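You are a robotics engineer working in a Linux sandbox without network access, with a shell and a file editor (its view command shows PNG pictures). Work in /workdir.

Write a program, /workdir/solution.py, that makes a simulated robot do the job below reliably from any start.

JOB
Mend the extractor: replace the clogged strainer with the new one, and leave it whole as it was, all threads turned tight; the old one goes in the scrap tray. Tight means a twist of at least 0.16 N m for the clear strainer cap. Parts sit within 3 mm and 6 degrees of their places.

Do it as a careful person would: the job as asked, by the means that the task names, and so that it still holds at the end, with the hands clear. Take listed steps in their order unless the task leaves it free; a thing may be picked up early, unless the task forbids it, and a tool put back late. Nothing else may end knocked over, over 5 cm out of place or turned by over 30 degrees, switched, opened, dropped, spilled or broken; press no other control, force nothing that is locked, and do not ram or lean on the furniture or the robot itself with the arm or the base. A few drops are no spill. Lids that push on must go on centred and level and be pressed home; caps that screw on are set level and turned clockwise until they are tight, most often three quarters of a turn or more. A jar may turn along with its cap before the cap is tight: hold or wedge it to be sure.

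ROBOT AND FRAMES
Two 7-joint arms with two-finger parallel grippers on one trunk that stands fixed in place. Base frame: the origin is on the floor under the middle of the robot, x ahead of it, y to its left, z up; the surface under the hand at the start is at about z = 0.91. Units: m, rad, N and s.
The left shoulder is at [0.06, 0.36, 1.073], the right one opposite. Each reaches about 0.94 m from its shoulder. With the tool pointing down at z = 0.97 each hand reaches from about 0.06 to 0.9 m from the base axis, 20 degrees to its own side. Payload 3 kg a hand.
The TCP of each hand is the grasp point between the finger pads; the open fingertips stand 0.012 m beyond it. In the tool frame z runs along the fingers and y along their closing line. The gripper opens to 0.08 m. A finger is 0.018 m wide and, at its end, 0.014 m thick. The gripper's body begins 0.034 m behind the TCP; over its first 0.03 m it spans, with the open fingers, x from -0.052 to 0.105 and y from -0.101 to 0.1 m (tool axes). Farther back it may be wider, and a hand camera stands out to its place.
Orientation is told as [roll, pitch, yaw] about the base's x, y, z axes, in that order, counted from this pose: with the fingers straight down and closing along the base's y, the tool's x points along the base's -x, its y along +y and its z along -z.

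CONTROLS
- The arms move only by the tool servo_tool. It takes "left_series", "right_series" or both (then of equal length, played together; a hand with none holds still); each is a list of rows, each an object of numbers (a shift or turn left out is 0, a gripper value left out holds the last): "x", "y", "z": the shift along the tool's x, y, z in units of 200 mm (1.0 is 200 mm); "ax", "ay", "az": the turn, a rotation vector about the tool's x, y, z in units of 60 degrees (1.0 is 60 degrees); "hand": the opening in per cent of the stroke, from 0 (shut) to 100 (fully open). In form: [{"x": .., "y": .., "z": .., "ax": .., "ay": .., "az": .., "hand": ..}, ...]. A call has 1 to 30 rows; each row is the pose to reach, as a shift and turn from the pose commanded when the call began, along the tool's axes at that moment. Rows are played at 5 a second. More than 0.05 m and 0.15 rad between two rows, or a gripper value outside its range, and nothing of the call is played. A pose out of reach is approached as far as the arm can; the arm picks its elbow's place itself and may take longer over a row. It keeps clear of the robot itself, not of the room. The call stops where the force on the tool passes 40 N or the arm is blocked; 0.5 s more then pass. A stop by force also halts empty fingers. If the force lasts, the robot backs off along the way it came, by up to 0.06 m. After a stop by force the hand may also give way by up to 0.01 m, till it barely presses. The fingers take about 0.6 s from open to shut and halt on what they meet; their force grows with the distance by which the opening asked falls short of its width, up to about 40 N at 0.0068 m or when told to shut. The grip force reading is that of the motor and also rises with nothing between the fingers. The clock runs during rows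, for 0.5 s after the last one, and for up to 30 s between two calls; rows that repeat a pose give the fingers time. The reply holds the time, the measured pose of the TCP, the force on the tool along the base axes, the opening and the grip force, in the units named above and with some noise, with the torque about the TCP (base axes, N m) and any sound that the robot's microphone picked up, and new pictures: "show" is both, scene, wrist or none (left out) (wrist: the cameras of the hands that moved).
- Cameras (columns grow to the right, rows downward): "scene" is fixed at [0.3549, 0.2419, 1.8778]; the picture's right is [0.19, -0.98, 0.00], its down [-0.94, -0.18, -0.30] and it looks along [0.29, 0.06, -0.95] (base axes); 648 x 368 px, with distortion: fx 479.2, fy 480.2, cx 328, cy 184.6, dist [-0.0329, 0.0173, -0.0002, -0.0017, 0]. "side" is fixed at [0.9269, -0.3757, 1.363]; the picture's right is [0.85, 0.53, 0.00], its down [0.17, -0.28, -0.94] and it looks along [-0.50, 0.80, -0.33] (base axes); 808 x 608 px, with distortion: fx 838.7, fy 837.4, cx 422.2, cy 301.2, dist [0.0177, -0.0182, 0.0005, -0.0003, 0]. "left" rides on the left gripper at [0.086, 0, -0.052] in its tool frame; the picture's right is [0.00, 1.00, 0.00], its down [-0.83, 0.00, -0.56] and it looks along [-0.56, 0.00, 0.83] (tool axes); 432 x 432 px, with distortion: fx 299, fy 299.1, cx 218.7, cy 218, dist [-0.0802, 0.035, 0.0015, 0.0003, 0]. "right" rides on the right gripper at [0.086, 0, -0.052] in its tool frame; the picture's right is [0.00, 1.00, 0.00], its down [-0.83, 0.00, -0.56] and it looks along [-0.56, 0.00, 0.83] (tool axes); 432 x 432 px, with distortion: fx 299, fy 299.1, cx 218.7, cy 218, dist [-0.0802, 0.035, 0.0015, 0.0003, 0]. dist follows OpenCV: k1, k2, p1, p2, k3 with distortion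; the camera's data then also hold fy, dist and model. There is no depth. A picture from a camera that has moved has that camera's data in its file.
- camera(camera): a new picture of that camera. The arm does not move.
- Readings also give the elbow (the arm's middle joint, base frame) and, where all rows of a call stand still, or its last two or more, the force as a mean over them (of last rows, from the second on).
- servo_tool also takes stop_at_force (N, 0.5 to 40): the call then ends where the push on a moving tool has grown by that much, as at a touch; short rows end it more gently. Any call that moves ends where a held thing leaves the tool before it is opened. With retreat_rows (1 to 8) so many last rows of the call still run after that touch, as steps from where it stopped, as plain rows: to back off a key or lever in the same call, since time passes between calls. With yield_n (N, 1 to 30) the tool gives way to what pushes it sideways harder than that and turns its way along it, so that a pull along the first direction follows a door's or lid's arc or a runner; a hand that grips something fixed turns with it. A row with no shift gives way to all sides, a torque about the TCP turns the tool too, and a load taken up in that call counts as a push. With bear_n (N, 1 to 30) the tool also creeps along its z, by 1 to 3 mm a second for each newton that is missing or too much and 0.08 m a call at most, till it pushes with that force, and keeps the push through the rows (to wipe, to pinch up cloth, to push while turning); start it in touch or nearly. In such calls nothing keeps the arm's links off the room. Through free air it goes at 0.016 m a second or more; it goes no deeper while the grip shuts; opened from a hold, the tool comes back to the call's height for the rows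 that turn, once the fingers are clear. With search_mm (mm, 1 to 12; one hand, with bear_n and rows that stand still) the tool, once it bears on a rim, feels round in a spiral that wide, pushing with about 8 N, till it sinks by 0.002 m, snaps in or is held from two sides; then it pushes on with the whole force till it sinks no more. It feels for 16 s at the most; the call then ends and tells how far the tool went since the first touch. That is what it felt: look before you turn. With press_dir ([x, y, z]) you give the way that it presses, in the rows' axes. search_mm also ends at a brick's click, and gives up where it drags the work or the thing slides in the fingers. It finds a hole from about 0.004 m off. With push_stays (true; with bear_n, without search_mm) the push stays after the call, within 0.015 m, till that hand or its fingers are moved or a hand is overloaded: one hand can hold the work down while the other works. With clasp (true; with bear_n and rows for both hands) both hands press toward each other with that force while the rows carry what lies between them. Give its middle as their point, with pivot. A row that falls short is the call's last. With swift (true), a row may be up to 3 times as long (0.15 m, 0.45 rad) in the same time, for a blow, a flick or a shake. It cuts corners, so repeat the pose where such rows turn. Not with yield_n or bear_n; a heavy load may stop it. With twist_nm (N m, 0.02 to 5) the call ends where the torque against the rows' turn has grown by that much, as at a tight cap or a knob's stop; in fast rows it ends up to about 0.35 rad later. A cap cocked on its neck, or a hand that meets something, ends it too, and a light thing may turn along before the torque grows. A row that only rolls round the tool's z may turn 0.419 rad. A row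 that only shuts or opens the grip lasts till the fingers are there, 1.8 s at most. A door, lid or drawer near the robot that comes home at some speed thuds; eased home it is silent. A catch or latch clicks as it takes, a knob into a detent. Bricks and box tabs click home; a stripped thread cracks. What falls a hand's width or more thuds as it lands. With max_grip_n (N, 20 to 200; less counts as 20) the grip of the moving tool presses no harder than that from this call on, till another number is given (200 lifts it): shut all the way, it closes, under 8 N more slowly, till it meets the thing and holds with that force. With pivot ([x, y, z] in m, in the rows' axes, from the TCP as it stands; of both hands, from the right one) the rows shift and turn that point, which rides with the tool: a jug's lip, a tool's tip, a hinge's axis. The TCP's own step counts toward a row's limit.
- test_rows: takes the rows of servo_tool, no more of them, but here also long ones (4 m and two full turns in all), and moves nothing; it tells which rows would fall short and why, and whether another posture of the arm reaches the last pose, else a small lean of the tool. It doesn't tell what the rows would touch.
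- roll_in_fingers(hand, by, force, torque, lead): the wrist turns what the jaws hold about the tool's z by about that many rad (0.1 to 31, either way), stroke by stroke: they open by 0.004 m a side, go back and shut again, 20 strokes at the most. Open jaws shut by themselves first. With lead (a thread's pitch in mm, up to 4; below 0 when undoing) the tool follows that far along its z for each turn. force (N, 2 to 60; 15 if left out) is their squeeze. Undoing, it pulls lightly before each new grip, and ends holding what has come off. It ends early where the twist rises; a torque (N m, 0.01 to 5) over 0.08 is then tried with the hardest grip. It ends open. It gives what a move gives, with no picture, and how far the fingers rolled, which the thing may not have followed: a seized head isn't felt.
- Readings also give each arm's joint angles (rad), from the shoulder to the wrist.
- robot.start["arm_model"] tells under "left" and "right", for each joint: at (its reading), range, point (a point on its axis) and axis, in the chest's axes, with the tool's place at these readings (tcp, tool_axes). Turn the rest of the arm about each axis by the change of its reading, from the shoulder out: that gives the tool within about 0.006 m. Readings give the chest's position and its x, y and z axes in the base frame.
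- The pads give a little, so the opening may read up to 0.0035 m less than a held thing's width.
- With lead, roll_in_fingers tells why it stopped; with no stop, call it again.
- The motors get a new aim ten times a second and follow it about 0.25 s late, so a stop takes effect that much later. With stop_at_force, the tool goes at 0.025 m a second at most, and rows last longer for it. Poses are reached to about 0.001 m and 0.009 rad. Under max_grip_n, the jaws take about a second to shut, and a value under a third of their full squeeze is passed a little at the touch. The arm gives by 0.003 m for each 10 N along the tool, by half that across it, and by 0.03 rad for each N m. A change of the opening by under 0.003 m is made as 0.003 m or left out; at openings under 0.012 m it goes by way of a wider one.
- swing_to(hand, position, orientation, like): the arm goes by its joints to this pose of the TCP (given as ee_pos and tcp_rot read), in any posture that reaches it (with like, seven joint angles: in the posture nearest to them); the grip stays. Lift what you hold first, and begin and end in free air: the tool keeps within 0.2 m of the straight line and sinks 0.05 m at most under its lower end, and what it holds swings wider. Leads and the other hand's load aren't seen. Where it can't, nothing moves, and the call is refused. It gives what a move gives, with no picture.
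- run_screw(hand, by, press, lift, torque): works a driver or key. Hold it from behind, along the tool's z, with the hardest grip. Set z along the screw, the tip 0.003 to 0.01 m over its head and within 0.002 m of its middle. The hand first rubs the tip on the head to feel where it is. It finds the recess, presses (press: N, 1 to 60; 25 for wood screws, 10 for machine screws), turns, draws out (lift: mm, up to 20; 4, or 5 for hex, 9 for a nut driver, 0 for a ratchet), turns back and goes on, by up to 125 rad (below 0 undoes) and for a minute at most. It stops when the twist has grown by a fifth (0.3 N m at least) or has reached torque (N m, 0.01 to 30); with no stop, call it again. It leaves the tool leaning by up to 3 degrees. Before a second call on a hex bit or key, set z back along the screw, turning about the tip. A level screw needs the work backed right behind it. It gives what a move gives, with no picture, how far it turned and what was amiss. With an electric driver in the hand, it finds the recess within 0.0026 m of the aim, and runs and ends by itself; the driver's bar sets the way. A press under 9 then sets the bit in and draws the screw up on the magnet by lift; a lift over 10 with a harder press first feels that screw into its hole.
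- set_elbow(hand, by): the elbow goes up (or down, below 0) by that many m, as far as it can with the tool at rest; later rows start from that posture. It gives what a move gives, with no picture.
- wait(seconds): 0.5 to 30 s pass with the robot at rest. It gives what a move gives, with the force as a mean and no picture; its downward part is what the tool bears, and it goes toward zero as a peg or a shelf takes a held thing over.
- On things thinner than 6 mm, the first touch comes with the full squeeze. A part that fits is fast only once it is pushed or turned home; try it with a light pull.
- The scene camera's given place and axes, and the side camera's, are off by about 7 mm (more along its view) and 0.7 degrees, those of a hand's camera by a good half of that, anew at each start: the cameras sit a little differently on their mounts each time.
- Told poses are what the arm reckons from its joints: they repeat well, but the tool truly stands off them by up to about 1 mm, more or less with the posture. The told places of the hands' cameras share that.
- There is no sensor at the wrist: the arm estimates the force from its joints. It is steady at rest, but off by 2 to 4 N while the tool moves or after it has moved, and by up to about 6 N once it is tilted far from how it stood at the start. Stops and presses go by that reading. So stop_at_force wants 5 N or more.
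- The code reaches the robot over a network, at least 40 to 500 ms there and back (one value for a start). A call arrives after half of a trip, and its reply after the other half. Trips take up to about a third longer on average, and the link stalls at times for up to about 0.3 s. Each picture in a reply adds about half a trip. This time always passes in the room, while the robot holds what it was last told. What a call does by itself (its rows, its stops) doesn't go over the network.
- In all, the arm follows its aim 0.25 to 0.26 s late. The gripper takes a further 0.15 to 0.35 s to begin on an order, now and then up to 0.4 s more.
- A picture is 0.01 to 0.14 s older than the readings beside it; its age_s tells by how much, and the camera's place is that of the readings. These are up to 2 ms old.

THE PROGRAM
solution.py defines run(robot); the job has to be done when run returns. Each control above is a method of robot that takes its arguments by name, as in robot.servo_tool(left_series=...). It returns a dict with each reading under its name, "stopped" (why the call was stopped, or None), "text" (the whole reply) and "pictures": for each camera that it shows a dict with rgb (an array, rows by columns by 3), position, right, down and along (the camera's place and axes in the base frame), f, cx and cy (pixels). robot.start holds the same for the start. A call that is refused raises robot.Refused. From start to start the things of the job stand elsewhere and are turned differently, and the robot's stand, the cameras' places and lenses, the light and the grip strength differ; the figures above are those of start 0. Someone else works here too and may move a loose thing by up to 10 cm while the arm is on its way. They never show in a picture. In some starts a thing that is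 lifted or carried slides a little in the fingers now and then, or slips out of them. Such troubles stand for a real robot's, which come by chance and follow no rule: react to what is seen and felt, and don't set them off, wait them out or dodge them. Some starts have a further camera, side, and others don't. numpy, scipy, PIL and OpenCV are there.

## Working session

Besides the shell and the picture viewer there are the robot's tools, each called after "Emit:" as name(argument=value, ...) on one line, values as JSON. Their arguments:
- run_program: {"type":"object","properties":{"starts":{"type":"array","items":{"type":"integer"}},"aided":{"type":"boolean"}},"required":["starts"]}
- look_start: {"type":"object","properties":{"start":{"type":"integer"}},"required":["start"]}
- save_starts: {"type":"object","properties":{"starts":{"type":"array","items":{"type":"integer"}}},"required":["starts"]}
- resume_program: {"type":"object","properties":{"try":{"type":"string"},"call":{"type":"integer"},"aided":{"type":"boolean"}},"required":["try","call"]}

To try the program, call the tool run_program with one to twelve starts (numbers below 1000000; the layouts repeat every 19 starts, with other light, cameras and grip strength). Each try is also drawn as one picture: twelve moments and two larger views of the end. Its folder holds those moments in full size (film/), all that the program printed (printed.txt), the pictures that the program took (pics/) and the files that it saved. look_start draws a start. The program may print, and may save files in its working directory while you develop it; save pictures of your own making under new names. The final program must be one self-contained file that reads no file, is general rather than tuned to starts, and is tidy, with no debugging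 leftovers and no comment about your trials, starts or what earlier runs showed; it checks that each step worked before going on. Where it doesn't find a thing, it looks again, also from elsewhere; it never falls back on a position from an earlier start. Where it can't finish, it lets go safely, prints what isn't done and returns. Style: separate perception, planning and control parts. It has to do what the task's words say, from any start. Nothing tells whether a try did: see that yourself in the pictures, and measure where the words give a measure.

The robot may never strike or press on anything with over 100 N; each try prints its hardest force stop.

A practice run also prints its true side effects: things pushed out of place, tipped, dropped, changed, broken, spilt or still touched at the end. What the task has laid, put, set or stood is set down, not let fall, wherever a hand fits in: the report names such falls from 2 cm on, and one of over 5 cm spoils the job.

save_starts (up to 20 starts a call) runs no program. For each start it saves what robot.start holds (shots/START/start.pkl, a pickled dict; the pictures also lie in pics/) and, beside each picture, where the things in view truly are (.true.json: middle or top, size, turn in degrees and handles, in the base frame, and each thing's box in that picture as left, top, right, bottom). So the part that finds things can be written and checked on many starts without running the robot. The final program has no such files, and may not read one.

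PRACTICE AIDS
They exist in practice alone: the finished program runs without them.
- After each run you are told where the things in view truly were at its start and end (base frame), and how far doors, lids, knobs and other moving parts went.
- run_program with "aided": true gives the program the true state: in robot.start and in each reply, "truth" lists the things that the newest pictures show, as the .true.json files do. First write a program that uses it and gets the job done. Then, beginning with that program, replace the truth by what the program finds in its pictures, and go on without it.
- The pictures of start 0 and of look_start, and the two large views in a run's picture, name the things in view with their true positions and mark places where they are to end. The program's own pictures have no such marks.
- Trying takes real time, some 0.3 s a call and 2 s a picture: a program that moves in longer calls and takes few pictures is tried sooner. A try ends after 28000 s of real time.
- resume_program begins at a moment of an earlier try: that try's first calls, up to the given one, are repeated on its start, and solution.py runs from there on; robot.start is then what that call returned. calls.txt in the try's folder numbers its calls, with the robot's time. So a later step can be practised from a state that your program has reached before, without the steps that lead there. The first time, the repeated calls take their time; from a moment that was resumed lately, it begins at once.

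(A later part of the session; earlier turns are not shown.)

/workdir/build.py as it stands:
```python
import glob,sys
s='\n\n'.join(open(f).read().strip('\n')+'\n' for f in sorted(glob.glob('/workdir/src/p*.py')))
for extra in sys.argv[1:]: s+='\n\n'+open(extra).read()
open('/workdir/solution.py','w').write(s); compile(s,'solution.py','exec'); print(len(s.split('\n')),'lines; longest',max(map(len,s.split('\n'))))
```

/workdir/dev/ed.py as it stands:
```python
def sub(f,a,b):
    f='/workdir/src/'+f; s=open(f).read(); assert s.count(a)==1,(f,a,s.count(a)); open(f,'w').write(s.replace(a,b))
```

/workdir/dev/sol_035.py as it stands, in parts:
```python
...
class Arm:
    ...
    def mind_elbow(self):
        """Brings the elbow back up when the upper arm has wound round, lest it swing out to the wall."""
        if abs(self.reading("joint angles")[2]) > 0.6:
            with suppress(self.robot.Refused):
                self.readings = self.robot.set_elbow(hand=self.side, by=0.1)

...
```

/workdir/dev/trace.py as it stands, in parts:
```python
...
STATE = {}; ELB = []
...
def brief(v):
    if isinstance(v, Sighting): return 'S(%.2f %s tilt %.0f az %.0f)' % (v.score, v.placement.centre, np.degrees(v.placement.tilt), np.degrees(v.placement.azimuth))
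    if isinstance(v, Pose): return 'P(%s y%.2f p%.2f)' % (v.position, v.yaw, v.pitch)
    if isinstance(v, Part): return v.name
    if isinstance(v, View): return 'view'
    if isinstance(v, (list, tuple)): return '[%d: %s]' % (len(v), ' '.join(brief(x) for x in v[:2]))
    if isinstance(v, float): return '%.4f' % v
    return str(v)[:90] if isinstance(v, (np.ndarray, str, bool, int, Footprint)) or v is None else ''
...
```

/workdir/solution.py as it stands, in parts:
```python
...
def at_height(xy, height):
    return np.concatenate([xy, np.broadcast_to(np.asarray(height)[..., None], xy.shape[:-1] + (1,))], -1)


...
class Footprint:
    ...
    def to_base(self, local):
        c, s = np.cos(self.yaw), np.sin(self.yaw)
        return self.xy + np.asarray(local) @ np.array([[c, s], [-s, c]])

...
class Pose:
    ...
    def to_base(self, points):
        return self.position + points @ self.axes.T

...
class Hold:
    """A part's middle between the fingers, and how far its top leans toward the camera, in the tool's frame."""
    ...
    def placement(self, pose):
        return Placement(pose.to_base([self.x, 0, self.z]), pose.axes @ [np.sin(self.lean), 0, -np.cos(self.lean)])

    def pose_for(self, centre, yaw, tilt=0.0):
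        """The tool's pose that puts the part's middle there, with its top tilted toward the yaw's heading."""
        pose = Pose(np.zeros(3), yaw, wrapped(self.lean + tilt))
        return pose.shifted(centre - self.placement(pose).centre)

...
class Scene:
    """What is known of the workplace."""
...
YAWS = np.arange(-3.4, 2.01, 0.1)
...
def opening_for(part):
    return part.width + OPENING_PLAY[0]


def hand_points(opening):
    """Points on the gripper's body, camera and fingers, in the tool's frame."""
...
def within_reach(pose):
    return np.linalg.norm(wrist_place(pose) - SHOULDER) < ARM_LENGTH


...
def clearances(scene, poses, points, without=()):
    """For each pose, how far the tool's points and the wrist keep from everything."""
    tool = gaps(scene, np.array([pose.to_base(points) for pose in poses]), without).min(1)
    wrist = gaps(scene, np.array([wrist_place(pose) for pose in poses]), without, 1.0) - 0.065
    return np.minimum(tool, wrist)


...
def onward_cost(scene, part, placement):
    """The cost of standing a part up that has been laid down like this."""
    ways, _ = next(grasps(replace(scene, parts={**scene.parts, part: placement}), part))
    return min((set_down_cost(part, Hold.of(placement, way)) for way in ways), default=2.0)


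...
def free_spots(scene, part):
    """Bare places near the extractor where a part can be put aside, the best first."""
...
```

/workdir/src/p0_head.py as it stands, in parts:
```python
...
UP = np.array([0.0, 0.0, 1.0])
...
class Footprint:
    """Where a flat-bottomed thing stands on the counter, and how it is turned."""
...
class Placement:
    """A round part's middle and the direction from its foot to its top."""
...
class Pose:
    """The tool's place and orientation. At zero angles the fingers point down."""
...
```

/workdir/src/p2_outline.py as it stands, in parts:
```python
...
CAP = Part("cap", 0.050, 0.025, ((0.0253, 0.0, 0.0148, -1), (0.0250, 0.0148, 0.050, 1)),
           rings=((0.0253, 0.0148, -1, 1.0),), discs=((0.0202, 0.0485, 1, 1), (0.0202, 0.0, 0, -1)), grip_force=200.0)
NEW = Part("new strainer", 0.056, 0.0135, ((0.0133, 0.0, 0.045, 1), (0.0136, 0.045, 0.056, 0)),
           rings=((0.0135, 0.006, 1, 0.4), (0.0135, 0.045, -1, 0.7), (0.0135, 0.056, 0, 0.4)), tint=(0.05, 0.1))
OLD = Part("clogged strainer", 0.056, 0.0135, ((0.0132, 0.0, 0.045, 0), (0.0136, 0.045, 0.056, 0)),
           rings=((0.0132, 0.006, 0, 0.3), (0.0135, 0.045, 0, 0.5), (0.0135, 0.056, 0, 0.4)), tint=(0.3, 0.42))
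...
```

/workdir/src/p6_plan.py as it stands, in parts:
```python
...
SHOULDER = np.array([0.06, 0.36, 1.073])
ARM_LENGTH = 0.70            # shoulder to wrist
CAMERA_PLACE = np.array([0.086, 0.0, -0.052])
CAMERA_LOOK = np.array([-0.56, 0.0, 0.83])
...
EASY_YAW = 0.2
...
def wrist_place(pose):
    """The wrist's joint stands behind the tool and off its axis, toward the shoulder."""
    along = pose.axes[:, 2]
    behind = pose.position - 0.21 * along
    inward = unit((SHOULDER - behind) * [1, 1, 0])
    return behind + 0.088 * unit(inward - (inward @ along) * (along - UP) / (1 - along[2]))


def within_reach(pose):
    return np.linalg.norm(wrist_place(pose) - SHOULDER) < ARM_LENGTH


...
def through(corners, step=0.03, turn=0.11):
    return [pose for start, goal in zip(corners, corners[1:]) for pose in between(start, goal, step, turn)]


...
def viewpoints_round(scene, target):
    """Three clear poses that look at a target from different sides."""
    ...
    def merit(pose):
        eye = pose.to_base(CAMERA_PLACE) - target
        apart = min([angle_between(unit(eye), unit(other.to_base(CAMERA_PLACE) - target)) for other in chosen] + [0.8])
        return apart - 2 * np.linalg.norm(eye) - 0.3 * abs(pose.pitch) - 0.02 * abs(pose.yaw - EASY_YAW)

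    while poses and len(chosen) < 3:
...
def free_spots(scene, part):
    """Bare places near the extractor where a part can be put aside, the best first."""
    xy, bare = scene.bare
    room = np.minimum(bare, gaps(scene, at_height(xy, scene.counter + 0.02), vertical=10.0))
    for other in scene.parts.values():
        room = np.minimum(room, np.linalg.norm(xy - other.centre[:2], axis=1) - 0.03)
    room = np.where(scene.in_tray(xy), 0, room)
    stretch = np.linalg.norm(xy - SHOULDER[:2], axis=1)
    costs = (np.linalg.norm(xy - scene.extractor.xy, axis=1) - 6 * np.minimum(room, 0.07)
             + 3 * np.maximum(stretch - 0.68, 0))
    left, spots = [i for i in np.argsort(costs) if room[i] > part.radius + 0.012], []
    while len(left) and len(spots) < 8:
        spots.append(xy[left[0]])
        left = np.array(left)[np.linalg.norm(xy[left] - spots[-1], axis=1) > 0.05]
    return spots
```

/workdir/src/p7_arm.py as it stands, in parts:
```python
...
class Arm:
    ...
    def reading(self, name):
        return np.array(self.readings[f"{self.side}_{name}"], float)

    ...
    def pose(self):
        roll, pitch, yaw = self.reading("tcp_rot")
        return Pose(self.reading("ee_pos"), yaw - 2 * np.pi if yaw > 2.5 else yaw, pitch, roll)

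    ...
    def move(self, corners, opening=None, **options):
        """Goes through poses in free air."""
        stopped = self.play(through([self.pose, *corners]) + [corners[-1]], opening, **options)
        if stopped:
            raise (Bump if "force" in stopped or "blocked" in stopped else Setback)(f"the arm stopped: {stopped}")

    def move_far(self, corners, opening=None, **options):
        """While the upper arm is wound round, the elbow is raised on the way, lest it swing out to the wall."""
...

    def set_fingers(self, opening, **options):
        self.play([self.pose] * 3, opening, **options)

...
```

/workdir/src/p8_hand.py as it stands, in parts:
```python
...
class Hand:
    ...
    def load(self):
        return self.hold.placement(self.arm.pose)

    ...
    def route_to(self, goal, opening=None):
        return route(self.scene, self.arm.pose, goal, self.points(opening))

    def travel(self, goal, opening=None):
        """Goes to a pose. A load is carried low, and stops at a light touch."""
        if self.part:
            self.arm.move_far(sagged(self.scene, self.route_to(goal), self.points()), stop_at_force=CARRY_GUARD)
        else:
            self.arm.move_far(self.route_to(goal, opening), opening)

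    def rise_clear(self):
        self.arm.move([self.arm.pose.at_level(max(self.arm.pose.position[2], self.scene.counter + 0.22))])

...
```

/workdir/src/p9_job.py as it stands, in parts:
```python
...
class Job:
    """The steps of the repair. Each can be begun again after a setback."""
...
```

```bash
cd /workdir && cat > dev/x_res411.py <<'E'
def prepare_test(robot, job):
    sc = job.scene
    job.arm.mount_error = np.array([-0.0013,0.0034,0.0067,-0.0021,-0.002,0.0028])
    sc.counter = .9104; sc.extractor = Footprint(np.array([0.4294, 0.4918]), 1.56); sc.wall = .4918 + .168
    sc.tray = Footprint(np.array([0.3098, 0.3378]), 0.373)
    sc.bare = pickle.load(open('/workdir/runs/035_start411/bare.pkl', 'rb'))[0]
    sc.parts = {CAP: Placement(np.array([.461, .363, .935]), UP), OLD: Placement(np.array([.307, .335, .942]), UP)}
    sc.lost = {NEW: np.array([.5566, .3955, .9236])}
    job.prepare = job.take_cap_off = job.discard_old_strainer = lambda: None
E
python3 build.py dev/trace.py dev/x_res411.py
```

```text
1826 lines; longest 235
```

Emit:
resume_program(try="035_start411", call=199)

```text
start 411: the program ran to its end; ended at 1466 s after 514 calls; force stops 0; side effects: none; picture: runs/038_start411/film.png
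truly, at the start (base frame, m): strainer middle [0.309, 0.481, 0.938], turned 180.0 degrees; clear strainer cap middle [0.43, 0.492, 1.02], turned -90.0 degrees; clogged strainer middle [0.43, 0.492, 1.013], turned -90.0 degrees; scrap top [0.311, 0.337, 0.914], turned -158.0 degrees; extractor middle [0.43, 0.535, 0.964], turned -90.0 degrees; scrap tray middle [0.311, 0.337, 0.922], turned -158.0 degrees; dirty beaker middle [0.58, 0.01, 0.946], turned -30.0 degrees
truly, at the end (base frame, m): strainer middle [0.428, 0.491, 1.013], turned -166.0 degrees; clear strainer cap middle [0.428, 0.491, 1.02], turned -55.0 degrees; clogged strainer middle [0.307, 0.335, 0.942], turned -131.0 degrees; scrap top [0.311, 0.337, 0.914], turned -158.0 degrees; extractor middle [0.429, 0.534, 0.964], turned -92.0 degrees; scrap tray middle [0.311, 0.337, 0.922], turned -158.0 degrees; kitchen scale tare button middle [0.714, 0.465, 0.929], slid to -0.0 (shut 0.0, open 0.002); medium measuring cylinder middle [0.75, 0.28, 1.01], turned -90.0 degrees; kitchen scale middle [0.8, 0.52, 0.919], turned -90.0 degrees
truly, parts that move: kitchen scale tare button slides from 0 (shut) to 2 (open) mm: -0 at the start, -0 to -0 on the way, -0 at the end
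Setback: the new strainer has to be taken anew.
Setback: the new strainer is not where it was.
Setback: the new strainer had to be moved clear.
Setback: the new strainer has to be taken anew.
Setback: the new strainer has to be taken anew.
The extractor is mended.
```

```bash
cd /workdir && grep -v "  stop\|fit_held\|check_hold\|find_tray\|find_extr" runs/038_start411/log.txt | cut -c1-190 | head -70
```

```text
 489.9 search_part new strainer -> [2: S(0.85 [0.5567 0.3954 0.9236] tilt 90 az -169) S(0.79 [0.5566 0.3954 0.9236] tilt 90 az 11)]  (9s)
 489.9 first_reached  -> P([0.54   0.3921 0.9276] y0.19 p0.10) | P([0.5618 0.3704 1.0378] y1.80 p0.00) w 0.0798 F [-1.2 -2.6  0.8] Tz 0.06  (4s)
 505.2 fit_near new strainer -> S(0.87 [0.5573 0.3953 0.9224] tilt 90 az -169)  (0s)
 507.9 fit_near new strainer -> S(0.90 [0.5577 0.3956 0.9228] tilt 92 az -169)  (0s)
 518.1 fit_near new strainer -> S(0.89 [0.5583 0.3956 0.9233] tilt 92 az -169)  (0s)
 523.0 grip new strainer -> None | P([0.5411 0.3928 0.9265] y0.20 p0.10) w 0.0258 F [-1.5 -1.  -1.3] Tz 0.06 hold -0.0171 0.0020 1.697 foot -0.0156 (3s)
 527.3 lift  -> None | P([0.5409 0.3928 0.9607] y0.20 p0.10) w 0.0258 F [-0.9 -1.8 -1. ] Tz 0.04 hold -0.0171 0.0020 1.697 foot 0.0186 (4s)
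 527.3 free_spots new strainer -> [8: [0.5574 0.3958] [0.5934 0.4358]]  (0s)
 527.3 set_down_poses new strainer -> [14: P([0.5843 0.4498 0.9281] y-1.00 p0.13) P([0.5971 0.4196 0.9281] y1.80 p0.13)]  (5s)
 527.3 first_reached  -> P([0.5843 0.4498 0.9281] y-1.00 p0.13) | P([0.5409 0.3928 0.9607] y0.20 p0.10) w 0.0258 F [-0.9 -1.8 -1. ] Tz 0.04 hold -0.0171 0.0020 1.697 foot 0.0186 (5s)
 547.2 lower  -> -0.0006 | P([0.5848 0.4504 0.9274] y-1.00 p0.12) w 0.0258 F [-0.5 -1.5  0.9] Tz 0.14 hold -0.0171 0.0020 1.697 foot -0.0151 (14s)
 550.6 release  -> None | P([0.5846 0.4503 0.9819] y-1.00 p0.13) w 0.0498 F [-0.5 -2.   0.7] Tz -0.01  (3s)
 550.6 fit_near new strainer -> S(0.86 [0.5932 0.4359 0.9232] tilt 90 az 122)  (0s)
 553.8 recover  -> None | P([0.5847 0.4505 0.9827] y-1.00 p0.13) w 0.0498 F [-0.3 -2.   0.4] Tz -0.01  (1s)
 587.2 search_part new strainer -> [2: S(0.84 [0.5928 0.4366 0.9237] tilt 90 az 122) S(0.78 [0.5928 0.4368 0.9236] tilt 90 az -58)]  (8s)
 587.2 first_reached  -> P([0.5838 0.451  0.9277] y-1.01 p-0.40) | P([0.5988 0.4102 1.038 ] y1.80 p-0.00) w 0.0798 F [-1.8  0.8  0.3] Tz 0.09  (4s)
 605.6 fit_near new strainer -> S(0.81 [0.5935 0.4351 0.9226] tilt 90 az 122)  (0s)
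 613.4 fit_near new strainer -> S(0.06 [0.6057 0.4422 0.9226] tilt 90 az 121)  (0s)
 616.6 recover  -> None | P([0.5838 0.4499 0.9612] y-1.01 p-0.40) w 0.0509 F [-1.1 -1.5  0.5] Tz 0.07  (1s)
 648.1 search_part new strainer -> [2: S(0.83 [0.5691 0.52   0.9239] tilt 90 az 101) S(0.77 [0.569  0.5204 0.9238] tilt 90 az -79)]  (9s)
 677.5 search_part new strainer -> [2: S(0.84 [0.5693 0.5195 0.9242] tilt 91 az 101) S(0.78 [0.5693 0.5198 0.9241] tilt 90 az -79)]  (9s)
 677.5 first_reached  -> None | P([0.582  0.468  1.0282] y1.80 p-0.25) w 0.0798 F [-0.3 -0.6  0.8] Tz 0.09  (0s)
 677.5 first_reached  -> None | P([0.582  0.468  1.0282] y1.80 p-0.25) w 0.0798 F [-0.3 -0.6  0.8] Tz 0.09  (0s)
 677.5 first_reached  -> None | P([0.582  0.468  1.0282] y1.80 p-0.25) w 0.0798 F [-0.3 -0.6  0.8] Tz 0.09  (0s)
 677.5 first_reached  -> P([0.5693 0.5195 0.9297] y0.19 p0.30) | P([0.582  0.468  1.0282] y1.80 p-0.25) w 0.0798 F [-0.3 -0.6  0.8] Tz 0.09  (6s)
 677.5 free_spots new strainer -> [8: [0.5574 0.3958] [0.6014 0.4238]]  (0s)
 695.3 fit_near new strainer -> S(0.83 [0.5696 0.5196 0.924 ] tilt 91 az 100)  (0s)
 698.0 fit_near new strainer -> S(0.84 [0.5696 0.5196 0.9239] tilt 91 az 100)  (0s)
 707.0 fit_near new strainer -> S(0.79 [0.5697 0.5194 0.9241] tilt 91 az 100)  (0s)
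 711.3 grip new strainer -> None | P([0.5695 0.5198 0.9297] y0.19 p0.29) w 0.0559 F [-0.2 -1.3  0.3] Tz 0.03 hold -0.0018 0.0055 -2.276 foot -0.0145 (3s)
 715.6 lift  -> None | P([0.57   0.5197 0.9637] y0.19 p0.29) w 0.0559 F [-1.1 -0.8  0.6] Tz 0.00 hold -0.0018 0.0055 -2.276 foot 0.0195 (4s)
 730.6 fit_near new strainer -> S(0.26 [0.5484 0.4028 0.924 ] tilt 148 az 10)  (0s)
 732.9 release  -> None | P([0.5563 0.395  0.9847] y0.19 p0.30) w 0.0802 F [-2.7 -0.8  0.2] Tz 0.07  (3s)
 732.9 let_go_below  -> None | P([0.5563 0.395  0.9847] y0.19 p0.30) w 0.0802 F [-2.7 -0.8  0.2] Tz 0.07  (8s)
 732.9 shift new strainer -> None | P([0.5563 0.395  0.9847] y0.19 p0.30) w 0.0802 F [-2.7 -0.8  0.2] Tz 0.07  (22s)
 735.3 recover  -> None | P([0.5563 0.395  0.9846] y0.19 p0.30) w 0.0802 F [-2.8 -0.8  0.3] Tz 0.07  (1s)
 778.3 search_part new strainer -> [2: S(0.82 [0.5491 0.3935 0.9236] tilt 90 az 101) S(0.76 [0.5491 0.3936 0.9235] tilt 91 az -79)]  (7s)
 778.3 first_reached  -> P([0.5459 0.4102 0.9276] y1.76 p0.10) | P([0.5621 0.3695 1.0377] y1.80 p-0.00) w 0.0802 F [-1.6 -0.6 -1.3] Tz 0.16  (4s)
 790.2 fit_near new strainer -> S(0.84 [0.5491 0.3937 0.9231] tilt 90 az 101)  (0s)
 792.8 fit_near new strainer -> S(0.85 [0.5488 0.3941 0.9231] tilt 90 az 101)  (0s)
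 800.6 fit_near new strainer -> S(0.83 [0.5491 0.3939 0.9237] tilt 90 az 101)  (0s)
 805.5 grip new strainer -> None | P([0.5454 0.411  0.9272] y1.76 p0.10) w 0.0258 F [-1.5 -0.8  0.9] Tz 0.16 hold 0.0168 0.0058 -1.464 foot -0.0153 (3s)
 809.8 lift  -> None | P([0.5451 0.4109 0.961 ] y1.76 p0.10) w 0.0258 F [-1.6 -1.2 -0.5] Tz 0.22 hold 0.0168 0.0058 -1.464 foot 0.0185 (3s)
 809.8 free_spots new strainer -> [8: [0.5574 0.3958] [0.5934 0.4358]]  (0s)
 809.8 set_down_poses new strainer -> [14: P([0.5743 0.3992 0.9279] y0.20 p0.11) P([0.5743 0.3924 0.9279] y-0.20 p0.11)]  (4s)
 809.8 first_reached  -> P([0.5743 0.3992 0.9279] y0.20 p0.11) | P([0.5451 0.4109 0.961 ] y1.76 p0.10) w 0.0258 F [-1.6 -1.2 -0.5] Tz 0.22 hold 0.0168 0.0058 -1.464 foot 0.0185 (3s)
 830.0 lower  -> -0.0008 | P([0.5746 0.3989 0.9271] y0.20 p0.11) w 0.0258 F [-1.3 -0.6  2.3] Tz 0.24 hold 0.0168 0.0058 -1.464 foot -0.0153 (13s)
 833.5 release  -> None | P([0.574  0.3993 0.9824] y0.20 p0.11) w 0.0498 F [-2.1 -0.8  0. ] Tz 0.07  (2s)
 833.5 fit_near new strainer -> S(0.85 [0.5564 0.395  0.9228] tilt 90 az 12)  (0s)
 836.5 recover  -> None | P([0.574  0.3994 0.9821] y0.20 p0.11) w 0.0498 F [-2.  -0.7 -0.1] Tz 0.06  (1s)
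 893.7 search_part new strainer -> [2: S(0.83 [0.5559 0.3948 0.9238] tilt 90 az 12) S(0.76 [0.556  0.3949 0.9237] tilt 90 az -168)]  (8s)
 893.7 first_reached  -> P([0.5725 0.3984 0.9277] y0.21 p0.70) | P([0.5622 0.3699 1.0378] y1.80 p-0.00) w 0.0798 F [-3.3 -1.9  0.1] Tz 0.06  (5s)
 922.6 fit_near new strainer -> S(0.83 [0.5561 0.3949 0.9234] tilt 90 az 12)  (0s)
 927.9 fit_near new strainer -> S(0.86 [0.5562 0.3948 0.9233] tilt 90 az 12)  (0s)
 938.2 fit_near new strainer -> S(0.86 [0.5562 0.3948 0.9233] tilt 90 az 12)  (0s)
 943.1 grip new strainer -> None | P([0.5725 0.3978 0.9281] y0.21 p0.70) w 0.0258 F [-1.  -1.5  0.8] Tz -0.03 hold 0.0097 0.0143 -0.878 foot -0.0151 (3s)
 947.4 lift  -> None | P([0.5725 0.3981 0.962 ] y0.21 p0.70) w 0.0258 F [-1.4 -0.2 -0.2] Tz 0.22 hold 0.0097 0.0143 -0.878 foot 0.0188 (4s)
 947.4 free_spots new strainer -> [8: [0.5574 0.3958] [0.5934 0.4358]]  (0s)
 947.4 set_down_poses new strainer -> [28: P([0.5579 0.3941 0.9575] y1.90 p-0.70) P([0.5587 0.397  0.9575] y-2.40 p-0.70)]  (5s)
 947.4 first_reached  -> P([0.5579 0.3941 0.9575] y1.90 p-0.70) | P([0.5725 0.3981 0.962 ] y0.21 p0.70) w 0.0258 F [-1.4 -0.2 -0.2] Tz 0.22 hold 0.0097 0.0143 -0.878 foot 0.0188 (4s)
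 967.9 lower  -> -0.0011 | P([0.5582 0.3938 0.9564] y1.90 p-0.70) w 0.0258 F [-0.8 -1.   0.3] Tz 0.03 hold 0.0097 0.0143 -0.878 foot 0.0009 (16s)
 969.9 fit_near new strainer -> S(0.46 [0.5573 0.3916 0.9387] tilt 10 az 118)  (0s)
 972.1 release  -> None | P([0.5579 0.3942 1.0111] y1.91 p-0.70) w 0.0498 F [ 0.7  0.1 -1. ] Tz 0.29  (4s)
 972.1 fit_near new strainer -> S(0.76 [0.558  0.3909 0.9379] tilt 0 az -127)  (0s)
 975.2 recover  -> None | P([0.558  0.3941 1.0108] y1.90 p-0.70) w 0.0498 F [ 0.6  0.1 -1. ] Tz 0.28  (1s)
1060.9 search_part new strainer -> [2: S(0.85 [0.558  0.3905 0.9379] tilt 0 az -135) S(0.78 [0.558  0.3905 0.9384] tilt 180 az -14)]  (8s)
1060.9 first_reached  -> P([0.558  0.3904 0.9549] y0.10 p0.00) | P([0.5643 0.3656 1.0387] y1.80 p-0.00) w 0.0798 F [-2.3 -0.9  0.4] Tz 0.10  (4s)
1089.9 fit_near new strainer -> S(0.89 [0.5588 0.3906 0.9373] tilt 0 az -137)  (0s)
1095.0 fit_near new strainer -> S(0.85 [0.5588 0.3903 0.9374] tilt 0 az -142)  (0s)
1105.3 fit_near new strainer -> S(0.84 [0.5592 0.3905 0.938 ] tilt 0 az -33)  (0s)
```

```bash
cd /workdir && python3 build.py >/dev/null && cat > dev/t_onward.py <<'E'
import pickle, sys, time
sys.path.insert(0,'/workdir')
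from solution import *
np.set_printoptions(precision=3, suppress=True, linewidth=200)
sc=Scene(); sc.counter = .9104; sc.extractor = Footprint(np.array([0.4294, 0.4918]), 1.56); sc.wall = .4918 + .168
sc.tray = Footprint(np.array([0.3098, 0.3378]), 0.373)
sc.bare = pickle.load(open('/workdir/runs/035_start411/bare.pkl', 'rb'))[0]
sc.parts = {CAP: Placement(np.array([.461, .363, .935]), UP), OLD: Placement(np.array([.307, .335, .942]), UP)}
hold=Hold(-0.0171,0.002,1.697)
spots=free_spots(sc,NEW); print(np.array(spots))
for xy in spots[:2]:
  for yaw in YAWS[::4]:
    c=at_height(xy,sc.counter+NEW.radius); pose=hold.pose_for(c,yaw,-np.pi/2)
    pl=hold.placement(pose)
    print(xy,'%.1f'%yaw,'az %.0f'%np.degrees(pl.azimuth),'onward %.3f'%onward_cost(sc,NEW,pl),'room %.3f'%clearances(sc,[pose],hand_points(opening_for(NEW)))[0], within_reach(pose))
E
python3 dev/t_onward.py
```

```text
[[0.557 0.396]
 [0.593 0.436]
 [0.561 0.344]
 [0.609 0.388]
 [0.297 0.58 ]
 [0.609 0.484]
 [0.545 0.296]
 [0.449 0.264]]
[0.557 0.396] -3.4 az -15 onward 0.023 room 0.009 True
[0.557 0.396] -3.0 az 8 onward 0.023 room 0.009 True
[0.557 0.396] -2.6 az 31 onward 0.023 room -0.002 True
[0.557 0.396] -2.2 az 54 onward 2.000 room -0.007 True
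[0.557 0.396] -1.8 az 77 onward 2.000 room -0.014 True
[0.557 0.396] -1.4 az 100 onward 0.023 room -0.005 True
[0.557 0.396] -1.0 az 123 onward 2.000 room -0.016 True
[0.557 0.396] -0.6 az 146 onward 1.000 room -0.016 True
[0.557 0.396] -0.2 az 169 onward 0.300 room 0.006 True
[0.557 0.396] 0.2 az -169 onward 0.302 room 0.003 True
[0.557 0.396] 0.6 az -146 onward 2.000 room -0.013 True
[0.557 0.396] 1.0 az -123 onward 2.000 room -0.007 True
[0.557 0.396] 1.4 az -100 onward 0.302 room 0.008 True
[0.557 0.396] 1.8 az -77 onward 0.042 room -0.001 True
[0.593 0.436] -3.4 az -15 onward 0.023 room 0.009 True
[0.593 0.436] -3.0 az 8 onward 0.023 room 0.009 True
[0.593 0.436] -2.6 az 31 onward 0.023 room 0.009 True
[0.593 0.436] -2.2 az 54 onward 0.023 room 0.009 True
[0.593 0.436] -1.8 az 77 onward 0.023 room 0.004 True
[0.593 0.436] -1.4 az 100 onward 1.000 room -0.004 True
[0.593 0.436] -1.0 az 123 onward 0.023 room 0.009 True
[0.593 0.436] -0.6 az 146 onward 1.000 room -0.008 True
[0.593 0.436] -0.2 az 169 onward 0.300 room -0.010 True
[0.593 0.436] 0.2 az -169 onward 0.300 room 0.009 True
[0.593 0.436] 0.6 az -146 onward 0.302 room 0.009 True
[0.593 0.436] 1.0 az -123 onward 1.000 room -0.004 True
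[0.593 0.436] 1.4 az -100 onward 0.023 room 0.004 True
[0.593 0.436] 1.8 az -77 onward 0.023 room 0.009 True
```

```bash
cd /workdir && grep -h "elbow-wall" runs/028_*/log.txt runs/035_*/log.txt runs/038_*/log.txt | cut -c1-200; diff dev/sol_035.py solution.py; cat runs/037_start415/printed.txt | head -40
```

```text
 558.9 elbow-wall, j1, j3, j7: min [-0.223 -0.173 -0.065 -1.604] max [-0.1777  0.166   0.187   1.789 ]
 716.9 elbow-wall, j1, j3, j7: min [-0.2743 -0.216  -0.291  -1.552 ] max [-0.1654  0.316   0.227   1.892 ]
 541.8 elbow-wall, j1, j3, j7: min [-0.2473 -0.204  -0.326  -1.557 ] max [-0.1742  0.305   0.147   1.744 ]
 557.9 elbow-wall, j1, j3, j7: min [-0.2557 -0.225  -0.209  -1.55  ] max [-0.1706  0.318   0.192   1.756 ]
 533.2 elbow-wall, j1, j3, j7: min [-0.27  -0.33  -0.152 -1.66 ] max [-0.2139  0.134   0.188   1.696 ]
 528.0 elbow-wall, j1, j3, j7: min [-0.2265 -0.239  -0.187  -1.602 ] max [-0.1845  0.302   0.185   1.787 ]
 507.0 elbow-wall, j1, j3, j7: min [-0.2533 -0.202  -0.319  -1.559 ] max [-0.1741  0.304   0.143   1.752 ]
 464.4 elbow-wall, j1, j3, j7: min [-0.2701 -0.319  -0.173  -1.656 ] max [-0.2147  0.134   0.208   1.695 ]
 505.1 elbow-wall, j1, j3, j7: min [-0.2679 -0.192  -0.215  -1.689 ] max [-0.2309  0.188   0.079   1.695 ]
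 473.7 elbow-wall, j1, j3, j7: min [-0.2463 -0.257  -0.267  -1.553 ] max [-0.1674  0.262   0.216   1.758 ]
1248.2 elbow-wall, j1, j3, j7: min [-0.6158 -1.515  -1.185  -1.637 ] max [-0.1968  1.115   1.086   1.902 ]
 841.9 elbow-wall, j1, j3, j7: min [-0.3046 -0.131  -1.215  -1.606 ] max [-0.1825  1.532   0.096   2.056 ]
 678.6 elbow-wall, j1, j3, j7: min [-0.4355 -0.117  -1.197  -1.747 ] max [-0.1803  1.546   0.171   2.072 ]
 729.3 elbow-wall, j1, j3, j7: min [-0.3301 -0.096  -0.723  -1.607 ] max [-0.183  0.784  0.101  1.991]
 970.9 elbow-wall, j1, j3, j7: min [-0.329 -0.234 -0.82  -1.649] max [-0.112  0.812  0.4    2.075]
 774.8 elbow-wall, j1, j3, j7: min [-0.3591 -0.236  -0.703  -1.553 ] max [-0.17   0.702  0.223  1.96 ]
1466.3 elbow-wall, j1, j3, j7: min [-0.5869 -0.117  -2.847  -2.15  ] max [-0.2368  2.789   0.038   1.908 ]
1050a1051,1056
> def onward_cost(scene, part, placement):
>     """The cost of standing a part up that has been laid down like this."""
>     ways, _ = next(grasps(replace(scene, parts={**scene.parts, part: placement}), part))
>     return min((set_down_cost(part, Hold.of(placement, way)) for way in ways), default=2.0)
> 
> 
1057,1058d1062
<             ways, _ = next(grasps(replace(scene, parts={**scene.parts, part: then}), part))
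<             onward = min((set_down_cost(part, Hold.of(then, way)) for way in ways), default=2.0)
1060c1064
<             costs.append(onward + 0.003 * (rank + abs(turn)))
---
>             costs.append(onward_cost(scene, part, then) + 0.003 * (rank + abs(turn)))
1065c1069
<     """Poses that leave a held part at rest on one of the spots; lying, it is turned to be easily taken again."""
---
>     """Poses that leave a held part at rest on one of the spots; lying, it is turned so that it can be stood up."""
1069,1072c1073,1079
<         pitch = wrapped(hold.lean + tilt)
<         if abs(pitch) < MAX_PITCH:
<             poses += [hold.pose_for(centre, yaw, tilt) for yaw in YAWS]
<             costs += list(cost + 0.003 * rank + 0.03 * abs(pitch) + 0.002 * abs(YAWS - (1.5 if tilt > 1 else EASY_YAW)))
---
>         stopgap = part is not OLD and abs(np.cos(tilt)) < 0.1
>         for yaw in YAWS[::4] if stopgap else YAWS:
>             pose = hold.pose_for(centre, yaw, tilt)
>             if abs(pose.pitch) < MAX_PITCH:
>                 onward = onward_cost(scene, part, hold.placement(pose)) if stopgap else 0.0
>                 poses.append(pose)
>                 costs.append(cost + onward + 0.003 * rank + 0.03 * abs(pose.pitch) + 0.002 * abs(yaw - EASY_YAW))
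1174a1182,1191
>     def move_far(self, corners, opening=None, **options):
>         """While the upper arm is wound round, the elbow is raised on the way, lest it swing out to the wall."""
>         poses = through([self.pose, *corners])
>         while len(poses) > 3 and abs(self.reading("joint angles")[2]) > 0.35:
>             with suppress(self.robot.Refused):
>                 self.readings = self.robot.set_elbow(hand=self.side, by=0.1)
>             self.move(poses[:3], opening, **options)
>             poses = poses[3:]
>         self.move(poses, opening, **options)
> 
1199,1204d1215
<     def mind_elbow(self):
<         """Brings the elbow back up when the upper arm has wound round, lest it swing out to the wall."""
<         if abs(self.reading("joint angles")[2]) > 0.6:
<             with suppress(self.robot.Refused):
<                 self.readings = self.robot.set_elbow(hand=self.side, by=0.1)
< 
1258d1268
<         self.arm.mind_elbow()
1260c1270
<             self.arm.move(sagged(self.scene, self.route_to(goal), self.points()), stop_at_force=CARRY_GUARD)
---
>             self.arm.move_far(sagged(self.scene, self.route_to(goal), self.points()), stop_at_force=CARRY_GUARD)
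1262c1272
<             self.arm.move(self.route_to(goal, opening), opening)
---
>             self.arm.move_far(self.route_to(goal, opening), opening)
Traceback (most recent call last):
  File "solution.py", line 1820, in run
    h.travel(Pose(np.array([.545, .431, 1.037]), .3, -.5), .08)
    ~~~~~~~~^^^^^^^^^^^^^^^^^^^^^^^^^^^^^^^^^^^^^^^^^^^^^^^^^^^
  File "solution.py", line 1272, in travel
    self.arm.move_far(self.route_to(goal, opening), opening)
    ~~~~~~~~~~~~~~~~~^^^^^^^^^^^^^^^^^^^^^^^^^^^^^^^^^^^^^^^
  File "solution.py", line 1190, in move_far
    self.move(poses, opening, **options)
    ~~~~~~~~~^^^^^^^^^^^^^^^^^^^^^^^^^^^
  File "solution.py", line 1180, in move
    raise (Bump if "force" in stopped or "blocked" in stopped else Setback)(f"the arm stopped: {stopped}")
<run_path>.Bump: the arm stopped: stopped in row 2 (left hand): the arm was blocked (forearm on something outside); the commanded pose is now the measured one
```

```bash
cd /workdir && cat > dev/x_elb.py <<'E'
def run(robot):
    job = STATE['job'] = Job(robot); h = job.hand; a = job.arm; sc = job.scene
    sc.counter = .91; sc.wall = .56; sc.extractor = Footprint(np.array([.73, .392]), 1.57); sc.tray = Footprint(np.array([.716, .255]), 2.02)
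    def show(t): print(t, brief(a.pose), a.reading('joint angles'), a.reading('elbow'))
    show('start')
    h.rise_clear(); show('risen')
    like = a.reading('joint angles'); like[0] += like[2]; like[2] = 0
    a.readings = robot.swing_to(hand='left', position=a.reading('ee_pos').tolist(), orientation=a.reading('tcp_rot').tolist(), like=like.tolist())
    print(a.readings['text'][:300]); show('swung')
    poses = through([a.pose] + h.route_to(Pose(np.array([.545, .431, 1.037]), .3, -.5), .08))
    for i in range(0, len(poses), 3):
        a.move(poses[i:i+3]); show(i)
E
python3 build.py dev/trace.py dev/x_elb.py
```

```text
1829 lines; longest 235
```

Emit:
resume_program(try="035_start415", call=251)

```text
start 415: the program ran to its end; ended at 595 s after 8 calls; force stops 0; side effects: ex strainer on the floor; picture: runs/039_start415/film.png
truly, at the start (base frame, m): strainer middle [0.611, 0.323, 0.938], turned 108.0 degrees; clear strainer cap middle [0.73, 0.392, 1.02], turned -90.0 degrees; clogged strainer middle [0.73, 0.392, 1.013], turned -90.0 degrees; scrap top [0.716, 0.255, 0.914], turned 116.0 degrees; extractor middle [0.73, 0.435, 0.964], turned -90.0 degrees
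truly, at the end (base frame, m): strainer middle [-0.213, 0.53, 0.014], turned -81.0 degrees; clear strainer cap middle [0.615, 0.024, 0.935], turned -43.0 degrees; clogged strainer middle [0.716, 0.255, 0.942], turned -44.0 degrees; scrap top [0.716, 0.254, 0.914], turned 117.0 degrees; extractor middle [0.73, 0.435, 0.964], turned -90.0 degrees; scrap tray middle [0.716, 0.254, 0.922], turned 117.0 degrees; top wide drawer middle [0.772, 0.225, 0.752], slid to 0.0 (shut 0.0, open 0.42)
truly, parts that move: top wide drawer slides from 0 (shut) to 420 (open) mm: 0 at the start, 0 to 0 on the way, 0 at the end; kitchen scale tare button slides from 0 (shut) to 2 (open) mm: -0 at the start, -0 to -0 on the way, -0 at the end
start P([0.6222 0.2703 1.027 ] y1.80 p-0.25) [ 0.775  0.197 -0.581  1.96  -0.133  1.124  2.063] [0.1838 0.3019 1.3689]
risen P([0.6215 0.2704 1.1301] y1.80 p-0.25) [ 0.775  0.11  -0.571  1.789 -0.171  1.37   2.051] [0.1651 0.3189 1.3791]
clock: 585.0
left_ee_pos: [0.6216, 0.2704, 1.1299]
left_tcp_rot: [0.0, -0.251, 1.803]
left_contact_force: [0.1, 0.9, -0.3]
left_ft_torque: [-0.18, 0.08, 0.02]
left_gripper_width: 0.0799
left_grasp_force: 0.0
left_joint angles: [0.62, 0.103, -0.405, 1.787, -0.19, 1.374, 2.065]
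left_elbow: [0.1671, 0.
swung P([0.6216 0.2704 1.1299] y1.80 p-0.25) [ 0.62   0.103 -0.405  1.787 -0.19   1.374  2.065] [0.1671 0.324  1.38  ]
0 P([0.6158 0.2821 1.1238] y1.70 p-0.27) [ 0.616  0.065 -0.405  1.854 -0.237  1.326  1.977] [0.157 0.331 1.383]
3 P([0.5996 0.3162 1.1029] y1.37 p-0.32) [ 0.595 -0.051 -0.408  2.058 -0.377  1.152  1.717] [0.128  0.3541 1.392 ]
6 P([0.5836 0.3505 1.0832] y1.05 p-0.37) [ 0.48  -0.155 -0.358  2.251 -0.496  0.953  1.447] [0.0979 0.373  1.397 ]
9 P([0.5673 0.3851 1.0638] y0.73 p-0.43) [ 0.438 -0.257 -0.426  2.44  -0.625  0.7    1.176] [0.0671 0.3941 1.398 ]
12 P([0.5494 0.4193 1.0438] y0.41 p-0.48) [ 0.412 -0.323 -0.552  2.588 -0.705  0.447  0.834] [0.047  0.4131 1.3949]
15 P([0.545 0.431 1.037] y0.30 p-0.51) [ 0.424 -0.333 -0.625  2.627 -0.7    0.353  0.686] [0.043  0.4201 1.3939]
```

```bash
cd /workdir && cat > /tmp/e.py <<'E'
import sys; sys.path.insert(0,'dev')
from ed import sub
sub('src/p7_arm.py','''    def move_far(self, corners, opening=None, **options):
        """While the upper arm is wound round, the elbow is raised on the way, lest it swing out to the wall."""
        poses = through([self.pose, *corners])
        while len(poses) > 3 and abs(self.reading("joint angles")[2]) > 0.35:
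            with suppress(self.robot.Refused):
                self.readings = self.robot.set_elbow(hand=self.side, by=0.1)
            self.move(poses[:3], opening, **options)
            poses = poses[3:]
        self.move(poses, opening, **options)

''','')
sub('src/p7_arm.py','''    def set_fingers(self''','''    def mind_elbow(self):
        """Brings the elbow back up when the upper arm has wound round, lest it swing out to the wall."""
        if abs(self.reading("joint angles")[2]) > 0.6:
            with suppress(self.robot.Refused):
                self.readings = self.robot.set_elbow(hand=self.side, by=0.1)

    def set_fingers(self''')
sub('src/p8_hand.py','''        if self.part:
            self.arm.move_far(sagged''','''        self.arm.mind_elbow()
        if self.part:
            self.arm.move(sagged''')
sub('src/p8_hand.py','self.arm.move_far(self.route_to','self.arm.move(self.route_to')
sub('src/p6_plan.py','''def within_reach(pose):
    return np.linalg.norm(wrist_place(pose) - SHOULDER) < ARM_LENGTH
''','''def stretch(pose):
    return np.linalg.norm(wrist_place(pose) - SHOULDER)


def within_reach(pose):
    return stretch(pose) < ARM_LENGTH
''')
sub('src/p6_plan.py','''        return apart - 2 * np.linalg.norm(eye) - 0.3 * abs(pose.pitch) - 0.02 * abs(pose.yaw - EASY_YAW)
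''','''        effort = 0.3 * abs(pose.pitch) + 0.02 * abs(pose.yaw - EASY_YAW) + 4 * max(EASY_STRETCH - stretch(pose), 0)
        return apart - 2 * np.linalg.norm(eye) - effort
''')
sub('src/p6_plan.py','''CAMERA_PLACE =''','''EASY_STRETCH = 0.42          # with the wrist nearer than this, the elbow gives way to the side
CAMERA_PLACE =''')
sub('src/p6_plan.py','''    stretch = np.linalg.norm(xy - SHOULDER[:2], axis=1)
    costs = (np.linalg.norm(xy - scene.extractor.xy, axis=1) - 6 * np.minimum(room, 0.07)
             + 3 * np.maximum(stretch - 0.68, 0))
''','''    costs = (np.linalg.norm(xy - scene.extractor.xy, axis=1) - 6 * np.minimum(room, 0.07)
             + 3 * np.maximum(np.linalg.norm(xy - SHOULDER[:2], axis=1) - 0.68, 0))
''')
E
python3 /tmp/e.py && python3 build.py && diff dev/sol_035.py solution.py | head -80
cat > dev/t_vp.py <<'E'
import sys, importlib
sys.path.insert(0,'/workdir'); sys.path.insert(0,'/workdir/dev')
import numpy as np
np.set_printoptions(precision=2, suppress=True, linewidth=200)
for neck, tg in [((.73,.392),[(.73,.392,1.02),(.611,.323,.925),(.8,.45,.925),(.55,.45,.925)]),((.43,.492),[(.43,.492,1.02),(.26,.47,.925),(.31,.34,.93),(.55,.4,.925)])]:
  for t in tg:
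    for m in ('sol_035','solution'):
        S=importlib.import_module(m)
        sc=S.Scene(); sc.extractor=S.Footprint(np.array(neck),1.57); sc.wall=neck[1]+.168; sc.tray=S.Footprint(np.array(neck)-[.05,.15],0.)
        ps=S.viewpoints_round(sc,np.array(t))
        print(m[:5],t,' | '.join('y%.1f p%.2f d%.2f s%.2f'%(p.yaw,p.pitch,np.linalg.norm(p.to_base(S.CAMERA_PLACE)-t),np.linalg.norm(S.wrist_place(p)-S.SHOULDER)) for p in ps))
E
python3 dev/t_vp.py
```

```text
sol_0 (0.73, 0.392, 1.02) y-1.5 p0.00 d0.20 s0.64 | y0.3 p0.00 d0.20 s0.62 | y1.8 p0.00 d0.20 s0.65
solut (0.73, 0.392, 1.02) y-1.5 p0.00 d0.20 s0.64 | y0.3 p0.00 d0.20 s0.62 | y1.8 p0.00 d0.20 s0.65
sol_0 (0.611, 0.323, 0.925) y-1.5 p0.00 d0.20 s0.49 | y0.3 p0.00 d0.20 s0.47 | y1.8 p0.00 d0.20 s0.50
solut (0.611, 0.323, 0.925) y-1.5 p0.00 d0.20 s0.49 | y0.3 p0.00 d0.20 s0.47 | y1.8 p0.00 d0.20 s0.50
sol_0 (0.8, 0.45, 0.925) y0.3 p-0.25 d0.26 s0.54 | y1.2 p-0.50 d0.26 s0.60 | y1.8 p0.00 d0.20 s0.68
solut (0.8, 0.45, 0.925) y0.3 p-0.25 d0.26 s0.54 | y1.2 p-0.50 d0.26 s0.60 | y1.8 p0.00 d0.20 s0.68
sol_0 (0.55, 0.45, 0.925) y0.3 p-0.50 d0.20 s0.26 | y0.9 p0.00 d0.20 s0.43 | y1.8 p-0.50 d0.20 s0.47
solut (0.55, 0.45, 0.925) y0.3 p-0.50 d0.20 s0.26 | y0.9 p0.00 d0.20 s0.43 | y1.8 p-0.50 d0.20 s0.47
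sol_0 (0.43, 0.492, 1.02) y-1.5 p0.00 d0.20 s0.41 | y0.3 p0.00 d0.20 s0.39 | y1.8 p0.00 d0.20 s0.41
solut (0.43, 0.492, 1.02) y-1.5 p0.00 d0.20 s0.41 | y0.3 p0.00 d0.20 s0.39 | y1.8 p0.00 d0.20 s0.41
sol_0 (0.26, 0.47, 0.925) y-1.5 p0.00 d0.20 s0.23 | y0.3 p0.00 d0.20 s0.21 | y1.8 p0.00 d0.20 s0.22
solut (0.26, 0.47, 0.925) y-1.5 p0.00 d0.20 s0.23 | y0.3 p0.00 d0.20 s0.21 | y1.8 p0.00 d0.20 s0.22
sol_0 (0.31, 0.34, 0.93) y-1.5 p0.00 d0.20 s0.24 | y0.3 p0.00 d0.20 s0.23 | y1.8 p0.00 d0.20 s0.25
solut (0.31, 0.34, 0.93) y-1.5 p0.00 d0.20 s0.24 | y0.3 p0.00 d0.20 s0.23 | y1.8 p0.00 d0.20 s0.25
sol_0 (0.55, 0.4, 0.925) y-1.5 p0.00 d0.20 s0.44 | y0.3 p0.00 d0.20 s0.42 | y1.8 p0.00 d0.20 s0.44
solut (0.55, 0.4, 0.925) y-1.5 p0.00 d0.20 s0.44 | y0.3 p0.00 d0.20 s0.42 | y1.8 p0.00 d0.20 s0.44Traceback (most recent call last):
  File "/tmp/e.py", line 3, in <module>
    sub('src/p7_arm.py','''    def move_far(self, corners, opening=None, **options):
    ~~~^^^^^^^^^^^^^^^^^^^^^^^^^^^^^^^^^^^^^^^^^^^^^^^^^^^^^^^^^^^^^^^^^^^^^^^^^^^^^
            """While the upper arm is wound round, the elbow is raised on the way, lest it swing out to the wall."""
            ^^^^^^^^^^^^^^^^^^^^^^^^^^^^^^^^^^^^^^^^^^^^^^^^^^^^^^^^^^^^^^^^^^^^^^^^^^^^^^^^^^^^^^^^^^^^^^^^^^^^^^^^
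    ...<7 lines>...
    
    
    ''','')
    ^^^^^^^
  File "/workdir/dev/ed.py", line 2, in sub
    f='/workdir/src/'+f; s=open(f).read(); assert s.count(a)==1,(f,a,s.count(a)); open(f,'w').write(s.replace(a,b))
                           ~~~~^^^
FileNotFoundError: [Errno 2] No such file or directory: '/workdir/src/src/p7_arm.py'
```

```bash
cd /workdir && sed -i "s#sub('src/#sub('#" /tmp/e.py && python3 /tmp/e.py && python3 build.py && python3 dev/t_vp.py
```

```text
1767 lines; longest 119
sol_0 (0.73, 0.392, 1.02) y-1.5 p0.00 d0.20 s0.64 | y0.3 p0.00 d0.20 s0.62 | y1.8 p0.00 d0.20 s0.65
solut (0.73, 0.392, 1.02) y-1.5 p0.00 d0.20 s0.64 | y0.3 p0.00 d0.20 s0.62 | y1.8 p0.00 d0.20 s0.65
sol_0 (0.611, 0.323, 0.925) y-1.5 p0.00 d0.20 s0.49 | y0.3 p0.00 d0.20 s0.47 | y1.8 p0.00 d0.20 s0.50
solut (0.611, 0.323, 0.925) y-1.5 p0.00 d0.20 s0.49 | y0.3 p0.00 d0.20 s0.47 | y1.8 p0.00 d0.20 s0.50
sol_0 (0.8, 0.45, 0.925) y0.3 p-0.25 d0.26 s0.54 | y1.2 p-0.50 d0.26 s0.60 | y1.8 p0.00 d0.20 s0.68
solut (0.8, 0.45, 0.925) y0.3 p-0.25 d0.26 s0.54 | y1.2 p-0.50 d0.26 s0.60 | y1.8 p0.00 d0.20 s0.68
sol_0 (0.55, 0.45, 0.925) y0.3 p-0.50 d0.20 s0.26 | y0.9 p0.00 d0.20 s0.43 | y1.8 p-0.50 d0.20 s0.47
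solut (0.55, 0.45, 0.925) y0.9 p0.00 d0.20 s0.43 | y1.8 p-0.50 d0.20 s0.47 | y1.8 p0.00 d0.20 s0.45
sol_0 (0.43, 0.492, 1.02) y-1.5 p0.00 d0.20 s0.41 | y0.3 p0.00 d0.20 s0.39 | y1.8 p0.00 d0.20 s0.41
solut (0.43, 0.492, 1.02) y-1.8 p0.00 d0.20 s0.42 | y0.3 p0.20 d0.20 s0.45 | y1.8 p-0.25 d0.20 s0.40
sol_0 (0.26, 0.47, 0.925) y-1.5 p0.00 d0.20 s0.23 | y0.3 p0.00 d0.20 s0.21 | y1.8 p0.00 d0.20 s0.22
solut (0.26, 0.47, 0.925) y-1.8 p0.00 d0.26 s0.29 | y0.3 p0.20 d0.34 s0.35 | y1.8 p-0.25 d0.34 s0.32
sol_0 (0.31, 0.34, 0.93) y-1.5 p0.00 d0.20 s0.24 | y0.3 p0.00 d0.20 s0.23 | y1.8 p0.00 d0.20 s0.25
solut (0.31, 0.34, 0.93) y-1.8 p-0.25 d0.34 s0.38 | y0.0 p0.20 d0.34 s0.36 | y1.8 p-0.50 d0.34 s0.43
sol_0 (0.55, 0.4, 0.925) y-1.5 p0.00 d0.20 s0.44 | y0.3 p0.00 d0.20 s0.42 | y1.8 p0.00 d0.20 s0.44
solut (0.55, 0.4, 0.925) y-1.2 p0.00 d0.20 s0.43 | y0.6 p0.00 d0.20 s0.42 | y1.8 p-0.25 d0.20 s0.46
```

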